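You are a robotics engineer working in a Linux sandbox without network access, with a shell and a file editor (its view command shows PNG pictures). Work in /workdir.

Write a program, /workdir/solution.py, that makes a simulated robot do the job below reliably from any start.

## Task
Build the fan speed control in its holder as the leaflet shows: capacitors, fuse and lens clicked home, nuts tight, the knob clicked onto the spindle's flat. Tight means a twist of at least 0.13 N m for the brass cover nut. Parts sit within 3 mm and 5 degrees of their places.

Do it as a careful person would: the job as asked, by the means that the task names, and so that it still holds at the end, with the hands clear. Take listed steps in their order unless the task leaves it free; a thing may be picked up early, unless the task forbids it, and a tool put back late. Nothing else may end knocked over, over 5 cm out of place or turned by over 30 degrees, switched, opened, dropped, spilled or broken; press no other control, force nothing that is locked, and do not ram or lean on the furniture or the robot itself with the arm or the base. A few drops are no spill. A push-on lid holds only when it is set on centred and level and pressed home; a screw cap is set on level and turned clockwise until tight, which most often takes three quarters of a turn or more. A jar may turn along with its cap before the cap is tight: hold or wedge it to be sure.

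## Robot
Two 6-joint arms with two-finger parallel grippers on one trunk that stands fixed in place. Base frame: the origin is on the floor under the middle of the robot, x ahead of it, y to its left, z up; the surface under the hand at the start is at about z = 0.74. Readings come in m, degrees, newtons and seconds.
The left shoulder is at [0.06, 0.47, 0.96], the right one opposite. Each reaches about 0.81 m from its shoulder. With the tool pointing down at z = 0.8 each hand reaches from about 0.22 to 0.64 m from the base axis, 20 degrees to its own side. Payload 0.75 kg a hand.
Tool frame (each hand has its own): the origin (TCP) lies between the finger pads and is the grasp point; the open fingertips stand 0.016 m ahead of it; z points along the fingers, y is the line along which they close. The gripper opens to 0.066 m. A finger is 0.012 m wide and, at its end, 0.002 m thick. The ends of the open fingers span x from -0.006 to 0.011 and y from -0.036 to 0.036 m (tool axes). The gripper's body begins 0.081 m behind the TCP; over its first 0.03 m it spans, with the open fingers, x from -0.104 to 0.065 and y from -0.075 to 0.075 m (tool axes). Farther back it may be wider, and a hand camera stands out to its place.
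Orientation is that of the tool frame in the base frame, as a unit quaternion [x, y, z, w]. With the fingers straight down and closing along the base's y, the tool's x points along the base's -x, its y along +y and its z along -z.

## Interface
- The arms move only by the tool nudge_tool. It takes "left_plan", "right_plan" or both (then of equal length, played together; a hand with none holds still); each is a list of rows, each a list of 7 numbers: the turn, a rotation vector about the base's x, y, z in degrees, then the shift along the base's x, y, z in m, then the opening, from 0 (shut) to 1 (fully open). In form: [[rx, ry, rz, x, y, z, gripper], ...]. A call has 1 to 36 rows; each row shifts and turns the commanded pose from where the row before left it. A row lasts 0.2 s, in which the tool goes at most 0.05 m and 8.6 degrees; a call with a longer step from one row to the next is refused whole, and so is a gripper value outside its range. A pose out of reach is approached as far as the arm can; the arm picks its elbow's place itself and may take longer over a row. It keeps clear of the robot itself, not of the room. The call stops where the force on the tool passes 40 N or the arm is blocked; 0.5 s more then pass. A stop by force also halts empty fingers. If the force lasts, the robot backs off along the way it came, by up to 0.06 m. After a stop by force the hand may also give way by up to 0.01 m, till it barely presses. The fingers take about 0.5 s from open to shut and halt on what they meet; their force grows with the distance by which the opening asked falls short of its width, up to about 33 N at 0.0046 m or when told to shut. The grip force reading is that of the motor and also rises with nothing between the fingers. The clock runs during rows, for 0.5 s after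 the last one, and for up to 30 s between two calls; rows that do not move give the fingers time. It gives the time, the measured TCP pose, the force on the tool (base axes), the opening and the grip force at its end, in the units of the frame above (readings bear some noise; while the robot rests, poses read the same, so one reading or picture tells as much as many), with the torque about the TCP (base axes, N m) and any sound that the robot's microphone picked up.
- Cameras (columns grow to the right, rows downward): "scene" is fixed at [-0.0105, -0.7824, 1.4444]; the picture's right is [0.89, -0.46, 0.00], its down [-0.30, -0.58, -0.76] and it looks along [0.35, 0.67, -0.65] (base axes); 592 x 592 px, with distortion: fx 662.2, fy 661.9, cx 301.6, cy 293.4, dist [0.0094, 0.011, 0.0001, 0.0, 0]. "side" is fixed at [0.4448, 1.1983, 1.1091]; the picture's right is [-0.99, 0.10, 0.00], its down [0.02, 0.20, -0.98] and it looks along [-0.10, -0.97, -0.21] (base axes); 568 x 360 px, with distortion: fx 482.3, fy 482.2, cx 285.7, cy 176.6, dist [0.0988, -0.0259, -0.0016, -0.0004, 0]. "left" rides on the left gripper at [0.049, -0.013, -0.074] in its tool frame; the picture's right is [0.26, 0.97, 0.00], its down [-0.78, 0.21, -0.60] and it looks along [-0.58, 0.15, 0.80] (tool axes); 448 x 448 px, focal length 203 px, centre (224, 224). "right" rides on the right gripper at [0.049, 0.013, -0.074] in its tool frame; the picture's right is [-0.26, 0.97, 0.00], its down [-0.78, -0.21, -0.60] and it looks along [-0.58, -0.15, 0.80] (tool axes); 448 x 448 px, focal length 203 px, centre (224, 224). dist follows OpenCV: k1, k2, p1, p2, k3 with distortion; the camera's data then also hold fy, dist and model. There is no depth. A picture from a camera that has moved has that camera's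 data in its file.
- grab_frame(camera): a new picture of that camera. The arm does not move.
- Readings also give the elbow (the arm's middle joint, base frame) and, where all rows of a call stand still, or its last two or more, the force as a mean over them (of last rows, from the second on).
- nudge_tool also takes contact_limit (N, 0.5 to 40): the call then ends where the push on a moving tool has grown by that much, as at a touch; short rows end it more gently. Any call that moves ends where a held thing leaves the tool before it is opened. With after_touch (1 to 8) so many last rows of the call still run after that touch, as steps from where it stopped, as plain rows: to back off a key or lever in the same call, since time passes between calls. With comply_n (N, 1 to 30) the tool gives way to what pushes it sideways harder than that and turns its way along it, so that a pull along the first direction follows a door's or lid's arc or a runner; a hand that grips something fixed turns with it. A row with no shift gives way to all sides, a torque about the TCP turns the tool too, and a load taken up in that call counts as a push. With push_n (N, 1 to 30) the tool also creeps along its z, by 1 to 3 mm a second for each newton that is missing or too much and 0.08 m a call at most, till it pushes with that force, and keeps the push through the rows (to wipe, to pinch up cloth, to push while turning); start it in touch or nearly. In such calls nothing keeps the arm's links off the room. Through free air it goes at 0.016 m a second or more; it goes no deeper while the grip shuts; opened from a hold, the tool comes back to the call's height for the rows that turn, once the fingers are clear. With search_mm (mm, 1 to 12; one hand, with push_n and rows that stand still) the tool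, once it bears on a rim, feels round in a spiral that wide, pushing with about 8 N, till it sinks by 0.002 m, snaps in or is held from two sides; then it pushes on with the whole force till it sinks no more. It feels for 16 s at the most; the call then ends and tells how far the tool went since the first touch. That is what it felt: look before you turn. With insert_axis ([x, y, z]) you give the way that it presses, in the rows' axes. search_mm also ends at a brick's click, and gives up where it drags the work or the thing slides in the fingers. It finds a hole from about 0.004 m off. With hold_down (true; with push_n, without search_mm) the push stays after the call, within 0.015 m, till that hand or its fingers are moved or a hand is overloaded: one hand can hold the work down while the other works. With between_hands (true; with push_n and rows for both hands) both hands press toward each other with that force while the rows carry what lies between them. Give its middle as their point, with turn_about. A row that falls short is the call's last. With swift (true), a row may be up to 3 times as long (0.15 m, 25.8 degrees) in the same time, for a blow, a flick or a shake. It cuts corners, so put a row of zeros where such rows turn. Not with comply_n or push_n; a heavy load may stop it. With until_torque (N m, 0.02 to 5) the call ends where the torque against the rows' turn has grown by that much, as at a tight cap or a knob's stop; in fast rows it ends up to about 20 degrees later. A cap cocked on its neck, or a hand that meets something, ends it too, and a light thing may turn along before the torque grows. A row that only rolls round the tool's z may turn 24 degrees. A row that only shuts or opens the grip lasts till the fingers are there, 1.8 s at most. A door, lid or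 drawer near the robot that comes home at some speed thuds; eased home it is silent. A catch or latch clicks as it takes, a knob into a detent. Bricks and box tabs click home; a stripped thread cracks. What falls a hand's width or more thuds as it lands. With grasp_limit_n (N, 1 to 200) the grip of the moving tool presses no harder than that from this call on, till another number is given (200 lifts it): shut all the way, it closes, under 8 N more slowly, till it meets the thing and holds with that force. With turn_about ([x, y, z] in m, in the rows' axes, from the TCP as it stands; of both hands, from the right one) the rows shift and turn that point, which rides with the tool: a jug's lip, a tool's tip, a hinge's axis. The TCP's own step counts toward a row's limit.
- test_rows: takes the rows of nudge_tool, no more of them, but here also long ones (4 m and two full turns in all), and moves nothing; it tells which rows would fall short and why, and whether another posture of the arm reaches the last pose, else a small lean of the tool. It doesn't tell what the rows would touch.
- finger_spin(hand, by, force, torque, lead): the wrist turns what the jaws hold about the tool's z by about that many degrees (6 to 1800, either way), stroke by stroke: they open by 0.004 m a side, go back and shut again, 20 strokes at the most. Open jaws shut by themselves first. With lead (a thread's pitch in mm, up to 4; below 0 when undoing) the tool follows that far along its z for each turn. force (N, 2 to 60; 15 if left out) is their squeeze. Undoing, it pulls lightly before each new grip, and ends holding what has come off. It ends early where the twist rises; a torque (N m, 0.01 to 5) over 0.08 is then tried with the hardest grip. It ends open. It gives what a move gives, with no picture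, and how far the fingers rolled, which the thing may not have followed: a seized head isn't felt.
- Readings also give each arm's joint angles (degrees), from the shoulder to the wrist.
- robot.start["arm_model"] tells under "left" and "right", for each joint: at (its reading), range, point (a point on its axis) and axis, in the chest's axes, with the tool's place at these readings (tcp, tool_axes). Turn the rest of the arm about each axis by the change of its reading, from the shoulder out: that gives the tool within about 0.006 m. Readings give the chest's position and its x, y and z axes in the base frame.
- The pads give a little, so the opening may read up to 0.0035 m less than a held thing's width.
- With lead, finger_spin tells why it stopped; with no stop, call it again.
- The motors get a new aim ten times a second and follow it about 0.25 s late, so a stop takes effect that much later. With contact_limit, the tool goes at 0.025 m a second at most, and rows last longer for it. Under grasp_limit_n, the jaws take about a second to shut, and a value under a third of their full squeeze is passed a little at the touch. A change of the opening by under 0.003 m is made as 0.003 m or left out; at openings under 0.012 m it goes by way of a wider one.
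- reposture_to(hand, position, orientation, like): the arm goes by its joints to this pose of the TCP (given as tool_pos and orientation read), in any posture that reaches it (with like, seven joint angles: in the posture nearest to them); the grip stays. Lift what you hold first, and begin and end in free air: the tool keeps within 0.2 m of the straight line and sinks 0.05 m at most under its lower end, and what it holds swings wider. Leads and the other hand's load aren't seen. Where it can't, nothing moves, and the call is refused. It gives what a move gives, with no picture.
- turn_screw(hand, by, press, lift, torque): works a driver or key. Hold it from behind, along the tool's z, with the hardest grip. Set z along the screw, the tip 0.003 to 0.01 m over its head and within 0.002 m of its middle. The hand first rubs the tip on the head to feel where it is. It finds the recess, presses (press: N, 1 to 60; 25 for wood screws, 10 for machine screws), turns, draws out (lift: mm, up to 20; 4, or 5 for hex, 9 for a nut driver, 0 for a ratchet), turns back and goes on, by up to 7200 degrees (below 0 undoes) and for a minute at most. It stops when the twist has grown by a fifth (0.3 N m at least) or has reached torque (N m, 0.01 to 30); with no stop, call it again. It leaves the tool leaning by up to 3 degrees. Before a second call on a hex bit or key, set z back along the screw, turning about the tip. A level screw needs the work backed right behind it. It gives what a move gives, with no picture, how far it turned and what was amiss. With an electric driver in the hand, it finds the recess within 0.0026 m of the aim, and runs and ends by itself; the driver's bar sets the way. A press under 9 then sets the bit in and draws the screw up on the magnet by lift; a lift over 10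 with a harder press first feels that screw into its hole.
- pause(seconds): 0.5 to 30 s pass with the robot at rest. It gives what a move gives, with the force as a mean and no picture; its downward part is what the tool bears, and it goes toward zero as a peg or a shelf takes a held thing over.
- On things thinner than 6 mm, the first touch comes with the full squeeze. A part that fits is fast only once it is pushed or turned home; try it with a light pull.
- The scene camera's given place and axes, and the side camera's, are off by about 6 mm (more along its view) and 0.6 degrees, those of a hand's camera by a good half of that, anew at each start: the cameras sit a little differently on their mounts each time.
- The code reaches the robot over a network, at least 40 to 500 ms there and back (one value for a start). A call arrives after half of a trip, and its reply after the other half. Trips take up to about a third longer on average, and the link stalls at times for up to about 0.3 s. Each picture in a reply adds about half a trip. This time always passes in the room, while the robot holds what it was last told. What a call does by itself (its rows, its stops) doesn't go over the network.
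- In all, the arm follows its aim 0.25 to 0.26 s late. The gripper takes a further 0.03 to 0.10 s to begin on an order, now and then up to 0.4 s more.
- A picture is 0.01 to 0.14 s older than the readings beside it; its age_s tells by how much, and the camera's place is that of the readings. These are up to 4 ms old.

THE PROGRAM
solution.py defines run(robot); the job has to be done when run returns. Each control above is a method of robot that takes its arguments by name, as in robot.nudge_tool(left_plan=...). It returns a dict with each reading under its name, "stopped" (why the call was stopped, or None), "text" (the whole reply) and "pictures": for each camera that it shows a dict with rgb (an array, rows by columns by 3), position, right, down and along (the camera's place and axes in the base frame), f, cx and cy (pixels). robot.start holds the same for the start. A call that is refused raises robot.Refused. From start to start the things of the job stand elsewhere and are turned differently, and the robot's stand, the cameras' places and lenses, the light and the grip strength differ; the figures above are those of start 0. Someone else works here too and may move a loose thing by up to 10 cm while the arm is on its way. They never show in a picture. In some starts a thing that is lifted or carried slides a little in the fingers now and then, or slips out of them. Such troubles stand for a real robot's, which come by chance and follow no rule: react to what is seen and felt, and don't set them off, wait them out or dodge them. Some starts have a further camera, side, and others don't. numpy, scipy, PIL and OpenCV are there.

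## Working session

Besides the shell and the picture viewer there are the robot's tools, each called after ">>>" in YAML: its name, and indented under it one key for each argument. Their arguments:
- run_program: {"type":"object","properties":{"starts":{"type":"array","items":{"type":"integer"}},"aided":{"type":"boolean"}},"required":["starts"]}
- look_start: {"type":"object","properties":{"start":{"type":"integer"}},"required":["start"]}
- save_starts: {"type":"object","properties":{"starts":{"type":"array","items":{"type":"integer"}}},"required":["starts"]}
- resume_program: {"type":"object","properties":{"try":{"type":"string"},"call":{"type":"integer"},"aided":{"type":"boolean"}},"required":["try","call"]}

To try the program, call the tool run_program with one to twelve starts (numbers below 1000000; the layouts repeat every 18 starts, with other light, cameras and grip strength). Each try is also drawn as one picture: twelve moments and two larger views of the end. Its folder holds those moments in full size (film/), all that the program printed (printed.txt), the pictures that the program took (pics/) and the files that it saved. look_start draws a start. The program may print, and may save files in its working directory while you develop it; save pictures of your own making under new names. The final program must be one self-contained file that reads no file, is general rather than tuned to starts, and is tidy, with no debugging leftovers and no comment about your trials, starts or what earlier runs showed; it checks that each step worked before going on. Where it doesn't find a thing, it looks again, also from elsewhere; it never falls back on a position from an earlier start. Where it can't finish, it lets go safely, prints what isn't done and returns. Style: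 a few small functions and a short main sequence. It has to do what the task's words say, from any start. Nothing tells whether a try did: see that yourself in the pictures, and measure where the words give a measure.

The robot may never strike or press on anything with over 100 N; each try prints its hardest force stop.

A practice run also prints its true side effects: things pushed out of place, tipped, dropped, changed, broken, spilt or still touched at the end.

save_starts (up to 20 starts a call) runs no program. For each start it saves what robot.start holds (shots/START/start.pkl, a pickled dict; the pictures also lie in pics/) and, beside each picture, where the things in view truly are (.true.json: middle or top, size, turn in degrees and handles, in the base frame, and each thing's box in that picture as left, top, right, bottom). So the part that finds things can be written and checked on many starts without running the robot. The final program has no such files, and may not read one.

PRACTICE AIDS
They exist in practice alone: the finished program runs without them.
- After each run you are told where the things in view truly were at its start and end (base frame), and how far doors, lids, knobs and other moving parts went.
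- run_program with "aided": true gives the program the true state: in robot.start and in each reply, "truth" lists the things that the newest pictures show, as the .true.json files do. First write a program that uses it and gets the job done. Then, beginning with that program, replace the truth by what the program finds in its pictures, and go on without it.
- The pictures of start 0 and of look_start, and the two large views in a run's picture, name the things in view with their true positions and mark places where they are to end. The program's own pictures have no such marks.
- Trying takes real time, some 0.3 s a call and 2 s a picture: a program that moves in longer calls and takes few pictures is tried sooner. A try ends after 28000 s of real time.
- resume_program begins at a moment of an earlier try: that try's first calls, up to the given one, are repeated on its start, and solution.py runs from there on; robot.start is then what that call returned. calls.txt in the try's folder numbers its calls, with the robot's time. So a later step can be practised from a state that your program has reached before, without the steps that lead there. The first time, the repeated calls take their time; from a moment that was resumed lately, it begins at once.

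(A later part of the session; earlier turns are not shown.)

```bash
cd /workdir; cat src/geo.py src/kin.py src/solid.py src/vision.py | sed -n 18,500p
```

```text
from scipy.spatial.transform import Rotation

MM = 0.001
X, Y, Z = np.eye(3)


# ---------------------------------------------------------------- poses (4 x 4, single or stacked)

def unit(v):
    return v / np.maximum(np.linalg.norm(v, axis=-1, keepdims=True), 1e-12)


def pose(rotation=np.eye(3), position=np.zeros(3)):
    rotation, position = np.asarray(rotation, float), np.asarray(position, float)
    out = np.zeros(np.broadcast_shapes(rotation.shape[:-2], position.shape[:-1]) + (4, 4))
    out[..., :3, :3], out[..., :3, 3], out[..., 3, 3] = rotation, position, 1
    return out


def shift(position):
    return pose(position=position)


def turn(axis, degrees):
    angle, K = np.radians(np.asarray(degrees, float))[..., None, None], cross_matrix(axis)
    return pose(np.eye(3) + np.sin(angle) * K + (1 - np.cos(angle)) * (K @ K))


def turn_at(point, degrees):
    """A turn about the vertical at the point."""
    return shift(point) @ turn(Z, degrees) @ shift(-point)


def inverse(T):
    back = np.swapaxes(T[..., :3, :3], -1, -2)
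    return pose(back, -(back @ T[..., :3, 3:])[..., 0])


def apply(T, points):
    return points @ np.swapaxes(T[..., :3, :3], -1, -2) + (T[:3, 3] if T.ndim == 2 else T[..., None, :3, 3])


def nudged(T, step):
    """T shifted by step[:3] and turned about its own origin by the rotation vector step[3:]."""
    return pose(Rotation.from_rotvec(step[3:]).as_matrix() @ T[:3, :3], T[:3, 3] + step[:3])


def step_between(A, B):
    between = B[..., :3, :3] @ np.swapaxes(A[..., :3, :3], -1, -2)
    vector = Rotation.from_matrix(between.reshape(-1, 3, 3)).as_rotvec().reshape(between.shape[:-1])
    return np.concatenate([B[..., :3, 3] - A[..., :3, 3], vector], -1)


def cross_matrix(v):
    return np.array([[0, -v[2], v[1]], [v[2], 0, -v[0]], [-v[1], v[0], 0]])


# ---------------------------------------------------------------- arm kinematics

UPPER_ARM, FOREARM, HAND = np.array([0.0595, 0, 0.3]), 0.3, 0.1997
JOINT_AXES = (Z, Y, Y, Z, Y, Z)
JOINT_LOW = np.array([-170, -100, 22, -165, 12, -168.])
JOINT_HIGH = np.array([170, 69.3, 165, 165, 120, 168.])
JOINT_STOPS = JOINT_LOW - [4, 3, 8, 9, 9, 6], JOINT_HIGH + [4, .5, 9, 9, 5, 6]


def chain(shoulder, q):
    """Frames of the six joints and of the tool at joint angles q (degrees)."""
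    links = (shoulder, 0 * Z, UPPER_ARM, FOREARM * Z, 0 * Z, 0 * Z)
    T, frames = np.eye(4), []
    for k in range(6):
        T = T @ shift(links[k]) @ turn(JOINT_AXES[k], q[..., k])
        frames.append(T)
    return frames + [T @ shift(HAND * Z)]


def jacobian(shoulder, q):
    """Shift and turn of the tool for each radian of each joint."""
    frames = chain(shoulder, q)
    axes = np.array([F[:3, :3] @ a for F, a in zip(frames, JOINT_AXES)])
    levers = frames[6][:3, 3] - np.array([F[:3, 3] for F in frames[:6]])
    return np.c_[np.cross(axes, levers), axes].T


def joints_for(shoulder, T):
    """Joint angles (elbow up, wrist bent down) that give the tool poses T."""
    wrist = T[..., :3, 3] - HAND * T[..., :3, 2] - shoulder
    span, upper = np.linalg.norm(wrist, axis=-1), np.linalg.norm(UPPER_ARM)
    bend = np.arccos(np.clip((span ** 2 - upper ** 2 - FOREARM ** 2) / (2 * upper * FOREARM), -1, 1))
    crank = np.arctan2(UPPER_ARM[0], UPPER_ARM[2])
    lean = np.arccos(wrist[..., 2] / span) - np.arctan2(FOREARM * np.sin(bend), upper + FOREARM * np.cos(bend))
    q0, q1, q2 = np.degrees([np.arctan2(wrist[..., 1], wrist[..., 0]), lean - crank, bend + crank])
    R = inverse(turn(Z, q0) @ turn(Y, q1 + q2)) @ T
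    q3, q4, q5 = np.degrees([np.arctan2(R[..., 1, 2], R[..., 0, 2]), np.arccos(np.clip(R[..., 2, 2], -1, 1)),
                             np.arctan2(R[..., 2, 1], -R[..., 2, 0])])
    return np.stack([q0, q1, q2, q3, q4, q5], -1)


def hand_pose(position, heading=0., tilt=0., flip=0.):
    """Tool pose whose fingers point down, tilted toward the heading; flip 180 puts the camera on top."""
    return shift(position) @ turn(Z, heading) @ turn(Y, 180 - np.asarray(tilt, float)) @ turn(Z, flip)


def gravity_load(shoulder, q):
    """Torque (N m) of the arm's own weight on each joint."""
    frames, load = chain(shoulder, q), np.zeros(np.shape(q))
    for link, centre, mass in ((1, (.02, 0, .2), .8), (2, (0, 0, .17), .75), (5, (-.01, 0, .07), .9)):
        point = (frames[link] @ np.r_[centre, 1])[..., :3]
        for k in range(6 if link == 5 else link + 1):
            moment = np.cross(point - frames[k][..., :3, 3], -9.81 * mass * Z)
            load[..., k] += (moment * (frames[k][..., :3, :3] @ JOINT_AXES[k])).sum(-1)
    return load


# ---------------------------------------------------------------- shapes made of convex solids (given in mm)

class Solid:
    """A convex solid with one paint, its face planes and points along its edges."""

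    def __init__(self, corners, paint, spacing=1.5):
        corners = np.asarray(corners, float) * MM
        hull = ConvexHull(corners)
        self.paint, self.corners = paint, corners[hull.vertices]
        self.planes, face = np.unique(hull.equations.round(9), axis=0, return_inverse=True)
        self.middle = (corners.min(0) + corners.max(0)) / 2
        self.radius = np.linalg.norm(corners - self.middle, axis=1).max()
        rows = []
        for i, k in np.argwhere(face[hull.neighbors] > face[:, None]):
            a, b = corners[np.delete(hull.simplices[i], k)]
            length = np.linalg.norm(b - a)
            count = max(1, round(length / (spacing * MM)))
            normals = self.planes[[face[i], face[hull.neighbors[i, k]]], :3].ravel()
            rows += [np.r_[a + (b - a) * (n + .5) / count, (b - a) / count, normals]
                     for n in range(count) if length > .2 * MM]
        self.edges = np.reshape(rows, (-1, 4, 3))


def block(x, y, z, paint, spacing=1.5):
    return Solid([(a, b, c) for a in x for b in y for c in z], paint, spacing)


def lathe(profile, paint, at=(0, 0), sides=24):
    """A solid of revolution about z from (radius, height) pairs."""
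    angles = np.arange(sides) * 2 * np.pi / sides
    ring = np.c_[np.cos(angles), np.sin(angles)] * (1 + 3.3 / sides ** 2)
    return Solid([(*(point * r + at), z) for r, z in profile for point in ring], paint)


def rod(radius, z, paint, at=(0, 0), sides=24):
    return lathe([(radius, z[0]), (radius, z[1])], paint, at, sides)


class Shape:
    def __init__(self, solids):
        self.solids = solids
        self.edges = np.concatenate([s.edges for s in solids])
        self.corners = np.concatenate([s.corners for s in solids])
        self.middles = np.array([s.middle for s in solids])
        self.radii = np.array([s.radius for s in solids])
        self.low, self.high = self.corners.min(0), self.corners.max(0)
        self.middle = (self.low + self.high) / 2

    def distance(self, points, far=.03):
        """About how far the points lie outside the shape; infinite for those farther than far from its box."""
        distance = np.full(points.shape[:-1], np.inf)
        beyond = np.maximum(self.low - points, points - self.high)
        near = (beyond[..., 0] < far) & (beyond[..., 1] < far) & (beyond[..., 2] < far)
        if near.any():
            inner = np.float32(np.c_[points[near], np.ones(near.sum())].T)
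            distance[near] = np.min([(np.float32(solid.planes) @ inner).max(0) for solid in self.solids], 0)
        return distance

    @cached_property
    def patches(self):
        """Small pieces that make up the outer surface: their middles, normals times areas, and paints."""
        random, rows = np.random.default_rng(0), []
        area = np.prod(np.sort(self.high - self.low)[1:]) / 110
        for solid in self.solids:
            triangles = solid.corners[ConvexHull(solid.corners).simplices]
            normals = np.cross(triangles[:, 1] - triangles[:, 0], triangles[:, 2] - triangles[:, 0]) / 2
            normals *= np.sign(((triangles[:, 0] - solid.corners.mean(0)) * normals).sum(1))[:, None]
            areas = np.cumsum(np.linalg.norm(normals, axis=1))
            count = max(12, int(areas[-1] / area))
            picks = np.searchsorted(areas, (np.arange(count) + .5) / count * areas[-1])
            points = (random.dirichlet(np.ones(3), count)[:, None] @ triangles[picks])[:, 0]
            rows.append(np.c_[points, unit(normals[picks]) * areas[-1] / count, np.full(count, solid.paint)])
        rows = np.concatenate(rows)
        rows = rows[self.distance(rows[:, :3] + unit(rows[:, 3:6]) * .2 * MM) > .1 * MM]
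        return rows[:, :3], rows[:, 3:6], rows[:, 6].astype(int)

    def skin(self, spacing):
        """Points about so many mm apart all over the shape's surface."""
        points = [self.corners]
        for solid in self.solids:
            for triangle in solid.corners[ConvexHull(solid.corners).simplices]:
                n = int(np.ptp(triangle, axis=0).max() / (spacing * MM) * 2) + 1
                points.append(np.array([(i, j, n - i - j) for i in range(n + 1) for j in range(n + 1 - i)]) @ triangle / n)
        points = np.concatenate(points)
        return points[np.unique(np.round(points / (spacing * MM)), axis=0, return_index=True)[1]]

    @cached_property
    def skin_points(self):
        return self.skin(max(3, (self.high - self.low).max() / MM / 16))

    def outline(self, eye):
        """Mask of the edge points that show as an edge from the point eye."""
        point, _, one, two = self.edges.transpose(1, 0, 2)
        faces_one, faces_two = ((eye - point) * one).sum(1) > 0, ((eye - point) * two).sum(1) > 0
        return (faces_one != faces_two) | (faces_one & ((one * two).sum(1) < .8))


def cast(scene, eye, rays):
    """Distance to, and paint of, the first thing that each ray meets in a list of (shape, pose)."""
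    depth, paint = np.full(len(rays), np.inf), np.full(len(rays), -1)
    for shape, T in scene:
        origin, ways = (eye - T[:3, 3]) @ T[:3, :3], rays @ T[:3, :3]
        offset = shape.middles - origin
        near = (offset ** 2).sum(1) - np.maximum(ways @ offset.T, 0) ** 2 < shape.radii ** 2
        for k in np.flatnonzero(near.any(0)):
            solid, index = shape.solids[k], np.flatnonzero(near[:, k])
            slope = ways[index] @ solid.planes[:, :3].T + 1e-15
            t = -(solid.planes[:, :3] @ origin + solid.planes[:, 3]) / slope
            enter, leave = np.where(slope < 0, t, 0).max(1), np.where(slope > 0, t, np.inf).min(1)
            hit = (enter < leave) & (enter < depth[index])
            depth[index[hit]], paint[index[hit]] = enter[hit], solid.paint
    return depth, paint


# ---------------------------------------------------------------- pictures

BARE, TABLE, WOOD, BROWN, BOARD, RED, YELLOW, BLUE, WHITE, BRASS, STEEL, BLACK, CREAM, FINGER, BACKDROP, COIL = range(-1, 15)
FAMILIES = (WHITE, STEEL, COIL, CREAM, BLACK, BARE), (YELLOW, BRASS), (RED,), (BLUE,), (WOOD,), (BLACK, BROWN)
# paint: colour (log red/green, log green/blue), its least and greatest share, its spread, and the
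# darkest and lightest log brightness beside the table's
PAINTS = {TABLE: ((-.21, .09), .85, 1.25, .04, -1.1, .5), WOOD: ((.16, .25), .8, 1.2, .04, -.7, .6),
          BROWN: ((.17, .02), .65, 1.35, .045, -1., -.1), BOARD: ((-.55, .24), .7, 1.15, .07, -.9, .3),
          RED: ((.8, .03), .5, 1.7, .12, -.9, .7), YELLOW: ((.16, .83), .62, 1.6, .1, -.6, .8),
          BLUE: ((-.38, -.47), .45, 1.5, .11, -1., .6), WHITE: ((-.04, -.05), 0, 2.5, .045, -.05, 1.),
          BRASS: ((.2, .58), .76, 1.7, .08, -.9, .7), STEEL: ((.03, .05), -1, 2, .06, -.8, .5),
          BLACK: ((-.04, -.08), 0, 1.5, .06, -3., -.42), CREAM: ((.01, .09), .7, 1.5, .05, -.25, .8),
          FINGER: ((-.03, -.05), 0, 2, .06, -3., -.3), BACKDROP: ((0, -.03), -2, 2.5, .045, -.3, 1.),
          COIL: ((.03, .05), -1, 2, .22, -3., 1.)}
PAIRS = np.array([[1., -1, 0], [0, 1, -1]]).T
Fit = namedtuple('Fit', 'pose information share length')


class View:
    """A hand camera's picture, with the camera's pose and the things that may hide others in it."""

    def __init__(self, picture, camera, fingers, table_colour):
        self.rgb = picture['rgb'].astype(np.float32)
        self.focal, self.centre = picture['f'], np.array([picture['cx'], picture['cy']]) - .5
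        self.camera, self.fingers, self.maps = camera, fingers, {}
        self.expect([])
        logs = np.log(cv2.GaussianBlur(self.rgb, (0, 0), .7) + 12)
        colour = np.dstack([logs @ PAIRS, logs.max(2)]).astype(np.float32)
        self.table_colour = table_colour
        if table_colour is None:
            green = (colour[..., 0] < -.05) & (colour[..., 1] > .05) & (colour[..., 1] - colour[..., 0] > .22)
            self.table_colour = np.median(colour[green], 0) if green.any() else np.r_[PAINTS[TABLE][0], 5]
        for tolerance in (.09, .05):
            table = np.linalg.norm(colour[..., :2] - self.table_colour[:2], axis=2) < tolerance
            if table.mean() > .03:
                self.table_colour = np.r_[np.median(colour[table, :2], 0), np.percentile(colour[table, 2], 65)]
        self.colour = np.float16(colour - self.table_colour + [*PAINTS[TABLE][0], 0])

    def project(self, points):
        local = (points - self.camera[:3, 3]) @ self.camera[:3, :3]
        return local[..., :2] / np.maximum(local[..., 2:], 1e-3) * self.focal + self.centre

    def rays(self, pixels):
        return unit(np.c_[(pixels - self.centre) / self.focal, np.ones(len(pixels))]) @ self.camera[:3, :3].T

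    def inside(self, pixels, border=3):
        return (np.abs(pixels - self.centre) < self.centre - border).all(-1)

    def expect(self, things, beyond=TABLE):
        """Note which known things the picture should show, besides the fingers, and what lies beyond them."""
        self.hiders = self.fingers + list(things)
        size = self.rgb.shape[0]
        grid = np.stack(np.meshgrid(*[np.arange(1.5, size, 4)] * 2), -1)
        depth, paint = cast(self.hiders, self.camera[:3, 3], self.rays(grid.reshape(-1, 2)))
        self.expected = np.where(np.isfinite(depth), paint, beyond).reshape(grid.shape[:2])

    def unexplained(self, paint):
        """0 where a finger, the backdrop or a known thing of about this paint should be, else 1."""
        alike = [FINGER, BACKDROP] + [other for family in FAMILIES if paint in family for other in family]
        known = np.float32(np.isin(self.expected, alike))
        if paint == COIL:
            return np.float32(cv2.resize(known, self.rgb.shape[:2]) < .3)
        return 1 - cv2.resize(cv2.dilate(known, np.ones((3, 3))), self.rgb.shape[:2], interpolation=cv2.INTER_NEAREST)

    def strangeness(self):
        """How unlike each pixel is to what should be there, from 0 to 1."""
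        spread_out = lambda mask: cv2.resize(cv2.dilate(np.float32(mask), np.ones((3, 3))), self.rgb.shape[:2])
        return 1 - np.max([spread_out(self.expected == paint) * (np.sqrt(self.likeness(paint)) if paint in PAINTS else 1)
                           for paint in np.unique(self.expected)], 0)

    def likeness(self, paint):
        """How much each pixel looks like the paint, from 0 to 1."""
        if paint not in self.maps:
            hue, least, most, spread, darkest, lightest = PAINTS[paint]
            red, green, light = cv2.split(np.float32(self.colour))
            share = np.clip((red * hue[0] + green * hue[1]) / (hue[0] ** 2 + hue[1] ** 2), least, most)
            off = ((red - share * hue[0]) ** 2 + (green - share * hue[1]) ** 2) / spread ** 2
            like = np.exp(-.5 * (off + ((light - light.clip(darkest, lightest)) / .15) ** 2))
            if paint == COIL:
                like = np.maximum(like * fine_pattern(self.rgb), self.likeness(STEEL))
            self.maps[paint] = np.uint8(255 * like + .5)
        return self.maps[paint] * np.float32(1 / 255)


def fine_pattern(rgb):
    """How much light and dark alternate within a few pixels, from 0 to 1."""
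    light, disc = np.log(rgb.mean(2) + 20), cv2.getStructuringElement(cv2.MORPH_ELLIPSE, (5, 5))
    swing = cv2.morphologyEx(light, cv2.MORPH_CLOSE, disc) - cv2.morphologyEx(light, cv2.MORPH_OPEN, disc)
    swing = cv2.GaussianBlur(cv2.morphologyEx(swing, cv2.MORPH_CLOSE, disc), (0, 0), .7)
    return swing ** 2 / (swing ** 2 + .25 ** 2)


def sample(image, pixels):
    pixels = pixels.astype(np.float32)
    return cv2.remap(image, pixels[..., 0], pixels[..., 1], cv2.INTER_LINEAR, borderMode=cv2.BORDER_REPLICATE)


def seen_edges(view, shape, T):
    """The shape's edge points in sight: place, pixel, tangent in pixels and the paints on both sides."""
    eye = view.camera[:3, 3]
    edges = shape.edges[shape.outline(apply(inverse(T), eye))]
    points = apply(T, edges[:, 0])
    pixels = view.project(points)
    keep = view.inside(pixels)
    points, pixels = points[keep], pixels[keep]
    tangents = view.project(points + edges[keep, 1] @ T[:3, :3].T) - pixels
    across = 1.2 * unit(tangents) @ [[0, 1], [-1, 0]]
    rays = view.rays(np.concatenate([pixels, pixels - across, pixels + across]))
    own_depth, own_paint = (a.reshape(3, -1) for a in cast([(shape, T)], eye, rays))
    depth, paint = (a.reshape(3, -1) for a in cast(view.hiders, eye, rays))
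    distance = np.linalg.norm(points - eye, axis=1)
    keep = (own_depth[0] > distance - .3 * MM) & (depth.min(0) > distance - .5 * MM) & (paint != FINGER).all(0)
    paints = np.where(own_depth < depth, own_paint, paint)[1:]
    return points[keep], pixels[keep], tangents[keep], paints[:, keep]


def edge_candidates(view, pixels, tangents, paints, reach):
    """For each edge point the three likeliest offsets of the edge in the picture, with their scores."""
    along = unit(tangents)[:, None]
    steps = np.arange(-np.ceil(reach) - 2, np.ceil(reach) + 2.1, .5)
    lines = pixels[:, None] + steps[:, None] * (along @ [[0, 1], [-1, 0]])
    profile = sum(sample(view.rgb, lines + k * along) for k in (-.8, 0, .8)) / 3
    change = np.linalg.norm(profile[:, 5:-1] - profile[:, 1:-5] + profile[:, 4:-2] - profile[:, 2:-4], axis=2)
    change /= np.sqrt(profile[:, 3:-3].mean(2) + 20)
    looks = np.zeros(paints.shape + steps.shape)
    for paint in np.unique(paints[paints >= 0]):
        rows = (paints == paint).any(0)
        like = sample(view.likeness(paint), lines[rows])
        for side in (0, 1):
            mine, theirs = paints[side, rows, None], paints[1 - side, rows, None]
            backing = (mine <= WOOD) & (theirs == paint) & (mine != paint)
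            looks[side, rows] = np.maximum(looks[side, rows], (mine == paint) * like + backing * (1 - .8 * like) * np.where(mine < 0, 1, .7))
    before, peak, after = change[:, :-2], change[:, 1:-1], change[:, 2:]
    score = ((peak >= before) & (peak > after)) * peak ** 2 / (peak ** 2 + 9)
    score = score * (.25 + .75 * looks[0, :, :-8]) * (.25 + .75 * looks[1, :, 8:])
    offset = steps[4:-4] + .25 * (before - after) / np.minimum(before - 2 * peak + after, -1e-6)
    best = np.argsort(-score, axis=1)[:, :3]
    return np.take_along_axis(offset, best, 1), np.take_along_axis(score, best, 1)


def edge_terms(view, shape, T, reach):
    """How each edge point moves across itself with the pose, where it may lie, and its weight."""
    points, pixels, tangents, paints = seen_edges(view, shape, T)
    if len(points) == 0:
        return np.zeros((0, 6)), np.zeros((0, 3)), np.zeros((0, 3)), np.zeros(0)
    across = unit(tangents) @ [[0, 1], [-1, 0]]
    slope = np.stack([((view.project(points + 1e-6 * e) - pixels) * across).sum(1) for e in np.eye(3)], 1) * 1e6
    slope = np.c_[slope, np.cross(points - T[:3, 3], slope)]
    weight = np.minimum(np.linalg.norm(tangents, axis=1) / 3, 1)
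    return (slope, *edge_candidates(view, pixels, tangents, paints, reach), weight)


def spread(shifts, turns, frame=np.eye(4)):
    """Information matrix of a pose that is known to so many mm and degrees along the frame's axes."""
    sigma = np.r_[np.ones(3) * shifts * MM, np.radians(np.ones(3) * turns)]
    axes = np.kron(np.eye(2), frame[:3, :3])
    return axes @ np.diag(sigma ** -2.) @ axes.T


def refine(views, shape, T, prior, reaches=(5, 3, 2, 1.5), centre=None):
    """Fit the pose to the edges in the views. Gives the pose, its information, the share of edges found and their length."""
    centre = T if centre is None else centre
    shapes = shape if isinstance(shape, list) else [shape] * len(views)
    for reach in reaches:
        terms = [edge_terms(view, seen, T, reach) for view, seen in zip(views, shapes)]
        slope, offset, score, weight = (np.concatenate(part) for part in zip(*terms))
        step, pull = np.zeros(6), prior @ step_between(T, centre)
        for sigma in np.geomspace(reach / 1.5, max(reach / 4, .45), 5):
            belief = score * np.exp(-.5 * ((offset - (slope @ step)[:, None]) / sigma) ** 2)
            belief /= belief.sum(1, keepdims=True) + .08
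            found = weight * belief.sum(1)
            information = slope.T @ (slope * found[:, None])
            step = np.linalg.solve(information + prior, slope.T @ (weight * (belief * offset).sum(1)) + pull)
        T = nudged(T, step)
    return Fit(T, information, found.sum() / (weight.sum() + 2), weight.sum())
```

```bash
cd /workdir; cat src/models.py src/parts.py src/setup.py
```

```text
# ---------------------------------------------------------------- the hand, the base and the parts

def finger_shape(side, margin=0.):
    m = margin
    blade = [(x, y, 15.5 + m) for x in (8.25 + m, -1.4 - m) for y in (.1 - m, 2.5 + m)]
    blade += [(19 + m, 4.6 - m, -35), (19 + m, 23 + m, -35), (-24.4 - m, 6.3 - m, -50), (-24.4 - m, 25 + m, -50)]
    knuckle = [(x, y, z) for y in (5 - m, 30 + m) for x, z in
               ((18, -34), (28 + m, -46), (29 + m, -55), (22, -81), (-20, -81), (-26 - m, -55), (-23, -50))]
    return Shape([Solid(np.multiply(corners, (1, side, 1)), FINGER) for corners in (blade, knuckle)])


def fingers_at(tool, width, shapes):
    return [(shape, tool @ shift(side * width / 2 * Y)) for shape, side in zip(shapes, (-1, 1))]


def pad(x, y, half_x, half_y, paint):
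    return block((x - half_x, x + half_x), (y - half_y, y + half_y), (-.1, .04), paint)


def base_shape():
    solids = [block((-54.8, 54.8), (-84.7, 84.7), (-7, 0), BROWN, 2.5), block((-43.5, 45), (7.1, 81.1), (-.1, .02), BOARD),
              pad(28.5, 42, 8.2, 18.2, BLUE), pad(0, 42, 7.2, 16.2, YELLOW), pad(-28.5, 42, 6.7, 14.2, RED),
              pad(0, 71, 17.5, 7.1, WHITE), rod(6.4, (0, 10), BRASS, (0, -38)), rod(2.25, (0, 7), STEEL, (-18.7, -38), 12)]
    for side in (-1, 1):
        sockets = ((28.5, 42 + 12 * side), (0, 42 + 10 * side), (-28.5, 42 + 8 * side), (11 * side, 71))
        solids += [rod(4.05, (0, 7), BRASS, at, 16) for at in sockets]
        solids += [rod(2.15, (0, 36.5), STEEL, (43.6 * side, 8), 12),
                   lathe([(2.45, 36.5), (2.45, 48.5), (1.5, 50.5)], STEEL, (43.6 * side, 8), 12)]
    return Shape(solids)


def holder_shape():
    solids = [block((-67.5, 67.5), (-97.8, 97.8), (-19, -7), WOOD, 2.5)]
    for side in (-1, 1):
        solids += [block((55.5 * side, 67.5 * side), (-44.7, 44.7), (-7, -2.2), WOOD, 2.5),
                   block((-29.7, 29.7), (85.5 * side, 97.8 * side), (-7, -2.2), WOOD, 2.5)]
        solids += [rod(3.5, (-7.1, -6.8), STEEL, (61.5 * side, y), 12) for y in (-91.5, 91.5)]
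    return Shape(solids)


FINGERS = [finger_shape(side) for side in (-1, 1)]
FINGER_MASKS = [finger_shape(side, 1.) for side in (-1, 1)]
BASE, HOLDER = base_shape(), holder_shape()
FIXTURE = Shape(BASE.solids + HOLDER.solids)
TRAY = Shape([block((-75, 75), (-120, 120), (-12, 0), WOOD, 3), block((34, 49), (-13, 112), (0, 8), WOOD, 3),
              block((20, 63), (-54, -38.5), (0, 8), WOOD, 3), block((34, 46), (-99, -87), (0, 10), BARE, 50)]
             + [rod(2, (0, 10), STEEL, (-43, y), 8) for y in (14, 54, 94)])
LEAFLET, ANY_LEAFLET = (Shape([Solid([(x, y, z) for y in (-half, half) for x, z in ((0, 0), (121, 0), (121, 295))], BACKDROP, 6)])
                        for half in (210, 340))
LEAFLET_FOOT = Shape([block((0, 100), (-210, 210), (0, 2), BACKDROP, 99), block((-15, 100), (-225, 225), (0, 1), TABLE, 99)])
HAND_BODY = Shape([block(x, y, z, FINGER, 50) for x, y, z in (
    ((-106, -58), (-25, 25), (-140, -81)), ((-60, -15), (-25, 25), (-140, -95)), ((-24, 24), (-75, 75), (-102, -81)),
    ((-30, 30), (-42, 42), (-150, -95)), ((20, 66), (-28, 28), (-110, -74)))] + [rod(42, (-235, -140), FINGER, sides=8)])
STAND = Shape([block((-200, 188), (-650, 650), (700, 838), BACKDROP, 500)])


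# ---------------------------------------------------------------- the parts, their places and ways to hold them

FINGERTIP = np.array([3.4, 0, 15.5]) * MM
UP, FLAT, DOWN = turn(X, [0, 90, 180])


def pinches(centre, axes, width, depths, cost=0., fitting=True):
    """Grasps that close along the axes round the centre, from all sides: (tool pose, width, cost, good for fitting)."""
    rows = []
    for axis, pitch, flip, depth in product(axes, np.arange(0, 360, 7.5), (0, 180), depths):
        across = np.cross(axis, Z) if abs(axis[2]) < .5 else X
        frame = pose(np.c_[across, axis, np.cross(across, axis)], np.multiply(centre, MM))
        tool = frame @ turn(Y, pitch) @ turn(Z, flip) @ shift(depth * MM * Z - FINGERTIP)
        rows.append((tool, width * MM, cost + .1 * (depths[-1] - depth), fitting))
    return rows


def level_axes(angles):
    return [turn(Z, angle)[:3, 0] for angle in angles]


class Part:
    """place: its pose on the base. twins: how many turns about z look alike. entry: mm above its place at which it
    first meets the rest. slack: mm above its place at which it may be let go. clicks: whether it must click home.
    wiggle: degrees by which to feel for its key, for each mm of feeling sideways.
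    stops: in which of its ways to rest it may be put down. lines: thin features that tell how it is turned.
    leeway: mm and degrees by which it may seem to be off its place when just set there."""

    def __init__(self, name, solids, place, twins, rests, grasps, entry, slack=2.5, clicks=False, wiggle=0, stops=(0,),
                 lines=(), leeway=(2.5, 4.5)):
        self.name, self.shape, self.place, self.clicks, self.leeway = name, Shape(solids), place, clicks, leeway
        self.entry, self.slack, self.wiggle, self.round = entry * MM, slack * MM, wiggle, twins > 2
        self.twins, self.rests, self.all_grasps = turn(Z, np.arange(twins) * 360 / twins), rests, grasps
        self.paint, self.stops, self.lines = solids[0].paint, [rests[k] for k in stops], np.array(lines) * MM
        if self.round and len(solids) == 1:
            self.twins = np.r_[self.twins, self.twins @ shift(2 * self.shape.middle) @ DOWN]
        self.pointed = len(lines) == 1
        self.look_alikes = turn(Z, np.arange(0, 360, 15)) if self.pointed else self.twins

    @cached_property
    def grasps(self):
        """Tool poses, widths, costs and fitness for fitting of the grasps in which only the pads touch the part."""
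        tools, widths, costs, fitting = (np.array(column) for column in zip(*self.all_grasps))
        gap = np.concatenate([self.hand_gaps(tools[k:k + 96], widths[k:k + 96]) for k in range(0, len(tools), 96)]) / MM
        free = gap > 1.5
        return tools[free], widths[free], (costs + 1.2 * (2.8 - gap).clip(0))[free], fitting[free]

    def hand_gaps(self, tools, widths):
        """How near the hand comes to the part in each grasp, with its fingers opened a little."""
        points = apply(inverse(tools), np.r_[self.shape.skin_points, self.shape.corners])
        gaps = [HAND_BODY.distance(points).min(1) - 2.5 * MM]
        for finger, side in zip(FINGERS, (-1, 1)):
            opened = side * (widths[:, None, None] / 2 + 3 * MM) * Y
            gaps += [finger.distance(points - opened, 3 * MM).min(1),
                     self.shape.distance(apply(tools, finger.corners + opened), 3 * MM).min(1)]
        return np.min(gaps, 0)

    def resting(self, rest, position):
        """Its pose when it rests in this way with its middle above the position."""
        centred = rest @ shift(-self.shape.middle)
        return shift(position - apply(centred, self.shape.corners)[:, 2].min() * Z) @ centred


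def at(x, y, z, yaw=0):
    return shift(np.array([x, y, z]) * MM) @ turn(Z, yaw)


def plug_body(paint, width, depth, height, span):
    return [block((-width / 2, width / 2), (-depth / 2, depth / 2), (0, height), paint)] + [
        lathe([(.95, 0), (.95, -5), (.5, -6)], STEEL, (x, 0), 8) for x in (-span / 2, span / 2)]


def pin_lines(span):
    return [((x, 0, -1.8), (x, 0, -5.2)) for x in (-span / 2, span / 2)]


def capacitor(colour, paint, width, depth, height, span, x):
    low, high, depths = (0, 0, 7.5), (0, 0, height - 6), (0, 2)
    grasps = pinches(low, [X], width, depths) + pinches(high, [X], width, depths, .7)
    grasps += pinches(low, [Y], depth, (0, 2, 4.5), -.3) + pinches(high, [Y], depth, (0, 2, 4.5))
    grasps += sum((pinches((off, 0, height / 2), [Z], height, depths, .7, False) for off in (-4, -2, 0, 2, 4)), [])
    return Part(f'{colour} capacitor', plug_body(paint, width, depth, height, span), at(x, 42, 7, 90), 2,
                [FLAT, turn(Y, 90), DOWN], grasps, 6, clicks=True, wiggle=.4, stops=(0, 1), lines=pin_lines(span))


def fuse():
    solids = plug_body(WHITE, 33.7, 12.4, 8.8, 22) + [block((-12.8, 12.8), (-3.8, 3.8), (8.8, 20.9), WHITE)]
    grasps = pinches((0, 0, 5), [X], 33.7, (0, 2)) + pinches((0, 0, 15.5), [X], 25.6, (0, 2), .8)
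    grasps += pinches((0, 0, 15.5), [Y], 7.6, (0, 2, 4))
    grasps += sum((pinches((off, 0, 10), [Z], 20.9, (0, 2), .7 + abs(off) / 10, False) for off in (-6, -3, 0, 3, 6)), [])
    return Part('fuse', solids, at(0, 71, 7), 2, [FLAT, turn(Y, 90), DOWN], grasps, 6, clicks=True, wiggle=.4, lines=pin_lines(22))


def disc():
    top = (8.3, 8.43)
    solids = [rod(28.1, (0, 8.4), WHITE, sides=40), rod(6.5, top, BARE), rod(2.4, top, BARE, (-19, 0), 12)]
    solids += [rod(3.64, (8.3, 8.7), BRASS, 19 * axis[:2], 16) for axis in level_axes(range(-80, 81, 40))]
    return Part('contact disc', solids, at(0, -38, 0), 1, [UP], pinches((0, 0, 5), level_axes(range(0, 180, 10)), 56.2, (0, 2)), 10, wiggle=2)


def spindle():
    solids = [rod(7.9, (8.7, 15.9), BLACK), rod(2.9, (0, 8.7), STEEL, sides=16), rod(2.9, (15.9, 58.5), STEEL, sides=16),
              block((7.4, 22.5), (-3.1, 3.1), (10, 11), BRASS)]
    axes = level_axes(range(0, 180, 15))
    return Part('spindle', solids, at(0, -38, 1.3), 1, [UP] + [turn(X, 96) @ turn(Z, roll) for roll in (-10, 190)],
                pinches((0, 0, 28), axes, 5.8, (2, 7)), 8.7, stops=(1, 2), leeway=(2.5, 7))


def spindle_top():
    """The end of the spindle that has the flat, and stands out of the cover."""
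    arc = [3 * axis[:2] for axis in level_axes(np.linspace(-113.6, 113.6, 13))]
    return Part('spindle', [Solid([(*point, z) for point in arc for z in (46.8, 58.5)], STEEL, .6)], at(0, -38, 1.3), 1, [UP],
                pinches((0, 0, 54), level_axes(range(70, 111, 10)), 6, (4,)), 0)


def spring():
    return Part('spring', [rod(5.65, (0, 15.3), COIL)], at(0, -38, 17.2), 24, [UP, FLAT],
                pinches((0, 0, 8.5), [X], 12.6, (2, 4.5)) + pinches((0, 0, 7.8), [Z], 15.6, (2, 4.5), .5, False), 42.6, 20,
                leeway=(3.5, 15))


def cover():
    solids = [block((-55, 55), (-85, 85), (0, 37.8), CREAM, 3), rod(26.8, (37.8, 45.8), CREAM, (0, -38), 40),
              rod(3.3, (45.7, 45.83), BARE, (0, -38), 16),
              lathe([(4.1, 37.8), (4.1, 44.3), (2.8, 46.3)], CREAM, (16, 52), 16)]
    solids += [rod(2.8, (37.7, 37.83), BARE, (x, 8), 16) for x in (-44, 44)]
    grasps = sum((pinches((0, -38, height), level_axes([90 + off]), 53.6, [1], abs(off) / 30 + (height - 41) / 4)
                  for off in range(-30, 31, 10) for height in (41.5, 42.5, 43.5, 44.5)), [])
    return Part('cover', solids, at(0, 0, 0), 1, [UP], grasps, 24)


def nut(name, x):
    solids = [lathe([(8, 11.6), (8.8, 12.6), (8.8, 23), (8, 24)], BRASS), rod(5.45, (0, 11.6), BRASS),
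              rod(2.8, (-.03, .1), BARE, sides=12)]
    grasps = pinches((0, 0, 18), [X], 17.6, (2, 4.5, 7)) + pinches((0, 0, 12), [Z], 24, (2, 4.5), .5, False)
    return Part(name, solids, at(x, 8, 37.8), 24, [FLAT, DOWN, UP], grasps, 12.7, 9.5)


def lens():
    solids = [lathe([(7.9, 0), (7.9, 10.1), (5.1, 13.7)], RED), rod(4, (-.03, .1), BARE, sides=12)]
    return Part('lens', solids, at(16, 52, 37.8), 24, [UP, FLAT, DOWN],
                pinches((0, 0, 6.5), [X], 15.8, (0, 2, 4.5)), 8.5, clicks=True)


def knob():
    solids = [lathe([(15.7, 0), (15.7, 15), (13.7, 17.7)], BLACK, sides=32), block((3, 13.7), (-1.3, 1.3), (17.6, 17.9), WHITE)]
    grasps = pinches((0, 0, 8), level_axes(range(0, 180, 10)), 31.4, (2, 5))
    return Part('knob', solids, at(0, -38, 47), 1, [UP], grasps, 13, clicks=True, lines=[((4.5, 0, 17.9), (12, 0, 17.9))])


PLUGS = [capacitor('blue', BLUE, 33.6, 13.5, 23.7, 24, 28.5), capacitor('yellow', YELLOW, 29.8, 11.4, 20.9, 20, 0),
         capacitor('red', RED, 25.7, 10.4, 17.7, 16, -28.5), fuse()]
NUTS = [nut('near nut', -44), nut('far nut', 44)]
COVER, SPINDLE_TOP, KNOB = cover(), spindle_top(), knob()
PARTS = [*PLUGS, disc(), spindle(), spring(), COVER, *NUTS, lens(), KNOB]


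# ---------------------------------------------------------------- getting to know the hands and the table

CHART_STEP = 3 * MM
CHART = np.stack(np.meshgrid(np.arange(.12, .9, CHART_STEP), np.arange(-.75, .75, CHART_STEP), indexing='ij'), -1)


def chart(views, paints, height):
    """Maps from above of how much the plane at this height looks like each paint, and of where it was seen."""
    points = np.dstack([CHART, np.full(CHART.shape[:2], height)])
    total = 0
    for view in views:
        pixels = view.project(points)
        layers = np.dstack([sample(view.likeness(paint), pixels) for paint in paints] + [np.ones(pixels.shape[:2])])
        weight = (.3 / np.linalg.norm(points - view.camera[:3, 3], axis=2)) ** 3 * view.inside(pixels)
        total = total + layers * (sample(view.unexplained(paints[0]), pixels) * weight)[..., None]
    return np.float32(total / np.maximum(total[..., -1:], .4))


def spot(views, shape, paints, height, yaws, where=1):
    """The level pose at which the shape's top view best matches the charts, and the share of it that does."""
    maps = chart(views, paints, height) * np.atleast_3d(where)
    half = int(np.linalg.norm((shape.high - shape.low)[:2]) / 2 / CHART_STEP) + 6
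    grid = np.dstack([*np.mgrid[-half:half + 1, -half:half + 1] * CHART_STEP, np.full((2 * half + 1,) * 2, -50.)])
    middle = shift(shape.middle * [1, 1, 0])
    top = cast([(shape, inverse(middle))], 50 * Z, unit(grid.reshape(-1, 3)))[1].reshape(grid.shape[:2])
    masks = np.float32([top == paint for paint in paints])
    stamps = np.dstack([mask - (cv2.dilate(mask, np.ones((9, 9))) - mask) * .7 for mask in masks])
    maps = np.pad(np.float32(maps[..., :-1] - .15 * maps[..., -1:]), ((half, half), (half, half), (0, 0)))
    best = (-np.inf,)
    for yaw in yaws:
        turned = cv2.warpAffine(stamps, cv2.getRotationMatrix2D((half, half), float(yaw), 1), top.shape)
        scores = cv2.matchTemplate(maps, turned, cv2.TM_CCORR)
        best = max(best, (scores.max(), yaw, np.unravel_index(scores.argmax(), scores.shape)))
    return shift(np.r_[CHART[best[2]], height]) @ turn(Z, best[1]) @ inverse(middle), best[0] / masks.sum()


def find_mount(arm, views):
    """Fit the camera's place on the hand to the fingers' edges in (view, opening) pairs."""
    tool, eye = arm.tool, (arm.tool @ arm.mount)[:3, :3]
    blades = []
    for view, width in views:
        view.camera, view.hiders = tool @ arm.mount, []
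        blades.append(Shape([Solid(finger.solids[0].corners / MM + side * width / 2 / MM * Y, FINGER)
                             for finger, side in zip(FINGERS, (-1, 1))]))
    fits = [refine([view for view, _ in views], blades, shift(depth * MM * eye[:, 2]) @ tool, spread(8, .25),
                   (16, 11, 7, 4, 3, 2, 1.5), tool) for depth in (-8, 0, 8)]
    best = max(fits, key=lambda fit: fit.share)
    arm.mount = inverse(best.pose) @ tool @ arm.mount


def sight_base(room, arm, base_spread, yaws):
    """Look at the base and, if it shows well, improve the arm's calibration with it."""
    view = arm.look()
    guess, match = spot([view], FIXTURE, (BROWN, BOARD, WOOD), BASE_Z, yaws)
    T, information, share, _ = refine([view], FIXTURE, guess, spread(15, 4), (12, 9, 6, 4, 3, 2, 1.5, 1.5))
    report('sight', arm.side, match, share, view=view, T=T)
    if match < .2 or share < .4:
        return False
    trust = np.linalg.inv(np.linalg.inv(information + spread(15, 4)) + np.linalg.inv(spread(.4, .15)))
    arm.sightings.append((arm.q, inverse(view.camera) @ T, trust))
    base = arm.recalibrate(room.pose_of('base') if 'base' in room.things else guess, base_spread)
    room.things['base'] = (FIXTURE, base)
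    return True


def lookouts(arm, target, distance, headings, tilts, flips, row=-.45):
    """Tool poses from which the camera has the target at this distance, in the free part of its picture."""
    heading, tilt, flip = np.array(list(product(headings, tilts, flips)), float).T
    return hand_pose(target, heading, tilt, flip) @ shift(-apply(arm.mount, distance * unit(np.array([0, row, 1]))))


def first_look(room, arm):
    """Find the base and the camera's place on the hand, from well above the table."""
    for x, y, tilt in ((.3, .02, 15), (.38, .02, 25), (.28, .15, 5), (.33, -.1, 20), (.4, .2, 20)):
        room.travel(arm, arm.joints(hand_pose([x, y * arm.sign, 1.], 0, tilt)))
        if not arm.sightings:
            views = []
            for width in (.03, FULL_WIDTH):
                arm.grip(width)
                views.append((arm.look(), arm.width))
            find_mount(arm, views)
        if sight_base(room, arm, .05 if arm is room.arms[0] else 0, range(-180, 180, 6)):
            return
    raise Setback('the base is not to be seen')


def calibrate(room, arm):
    """Look at the base from postures that differ as much as they can."""
    base = room.pose_of('base')
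    yaw = np.degrees(np.arctan2(base[1, 0], base[0, 0]))
    poses = np.concatenate([lookouts(arm, base[:3, 3], distance, range(-90, 91, 15), (10, 25, 40, 55), (0, 180), -.55)
                            for distance in (.2, .25)])
    q = arm.joints(poses)
    q = q[(strain(q) < .6) & (poses[:, 2, 3] > .85)]
    q = q[room.clearance(arm, q, FULL_WIDTH) > 18 * MM]
    tour = [arm.q]
    for _ in range(8):
        gaps = np.linalg.norm((q[:, None] - tour) * [2, 1, 1, 1, 1.5, .4], axis=2).min(1)
        tour.append(q[gaps.argmax()])
    for goal in sorted(tour[1:], key=lambda q: abs(q[5] - arm.q[5])):
        room.travel(arm, goal)
        sight_base(room, arm, .05 if arm is room.arms[0] else 0, yaw + np.arange(-8, 9, 4))


def look_at(room, arm, target, distance, unlike=(), row=-.45, wish=-2 * Z):
    """A picture of the target, or None if it is out of reach. The line of sight differs from those of the unlike
    views, and is near the wish: the nearer, the longer that is."""
    poses = lookouts(arm, target, distance, range(-180, 180, 15), range(0, 56, 9), (0, 180), row)
    q = arm.joints(poses)
    sights = unit(target - (poses @ arm.mount)[:, :3, 3])
    cost = strain(q) - sights @ wish + np.abs(q - arm.q).max(1) / 250
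    for view in unlike:
        cost += 3 * np.exp(-(np.linalg.norm(sights - unit(target - view.camera[:3, 3]), axis=1) / .45) ** 2)
    roomy = (q[k] for k in np.argsort(cost)[:60]
             if np.isfinite(cost[k]) and room.clearance(arm, q[k], arm.opening, arm.load)[0] > 10 * MM)
    for goal in islice(roomy, 6):
        room.take_turn(arm)
        if room.route(arm, goal) is not None:
            room.travel(arm, goal)
            return arm.look()
    return None


def survey(room, arm):
    """Pictures of the arm's half of the table."""
    views = []
    for k, across in enumerate((.02, .17, .32, .47)):
        for ahead in (-.11, .05)[::(-1) ** k]:
            view = look_at(room, arm, room.pose_of('base')[:3, 3] + [ahead, across * arm.sign, 0], .22)
            views += [view] if view else []
    return views


def get_to_know(room):
    """Calibrate both arms on the base, and find the furniture and the parts."""
    views = []
    with room.careful():
        for arm in room.arms:
            room.take_turn(arm)
            first_look(room, arm)
            room.things['leaflet'] = (ANY_LEAFLET, room.pose_of('base') @ shift([.08, 0, TABLE_Z - BASE_Z]))
            calibrate(room, arm)
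            report('calibration', arm.side, len(arm.sightings), arm.calibration * np.r_[[1] * 6, [1e3] * 6, [57] * 3], cal=arm.calibration, mount=arm.mount, base=room.pose_of('base'))
            views += survey(room, arm)
    del room.things['leaflet']
    map_furniture(room, views)
    for part in sorted(PARTS, key=lambda part: -np.prod(np.sort(np.ptp(part.shape.solids[0].corners, axis=0))[1:])):
        for T in find_among(room, views, part, .2)[:1]:
            room.things[part.name] = (part.shape, T)
    for view in views: report('survey', view=view)
    return True
```

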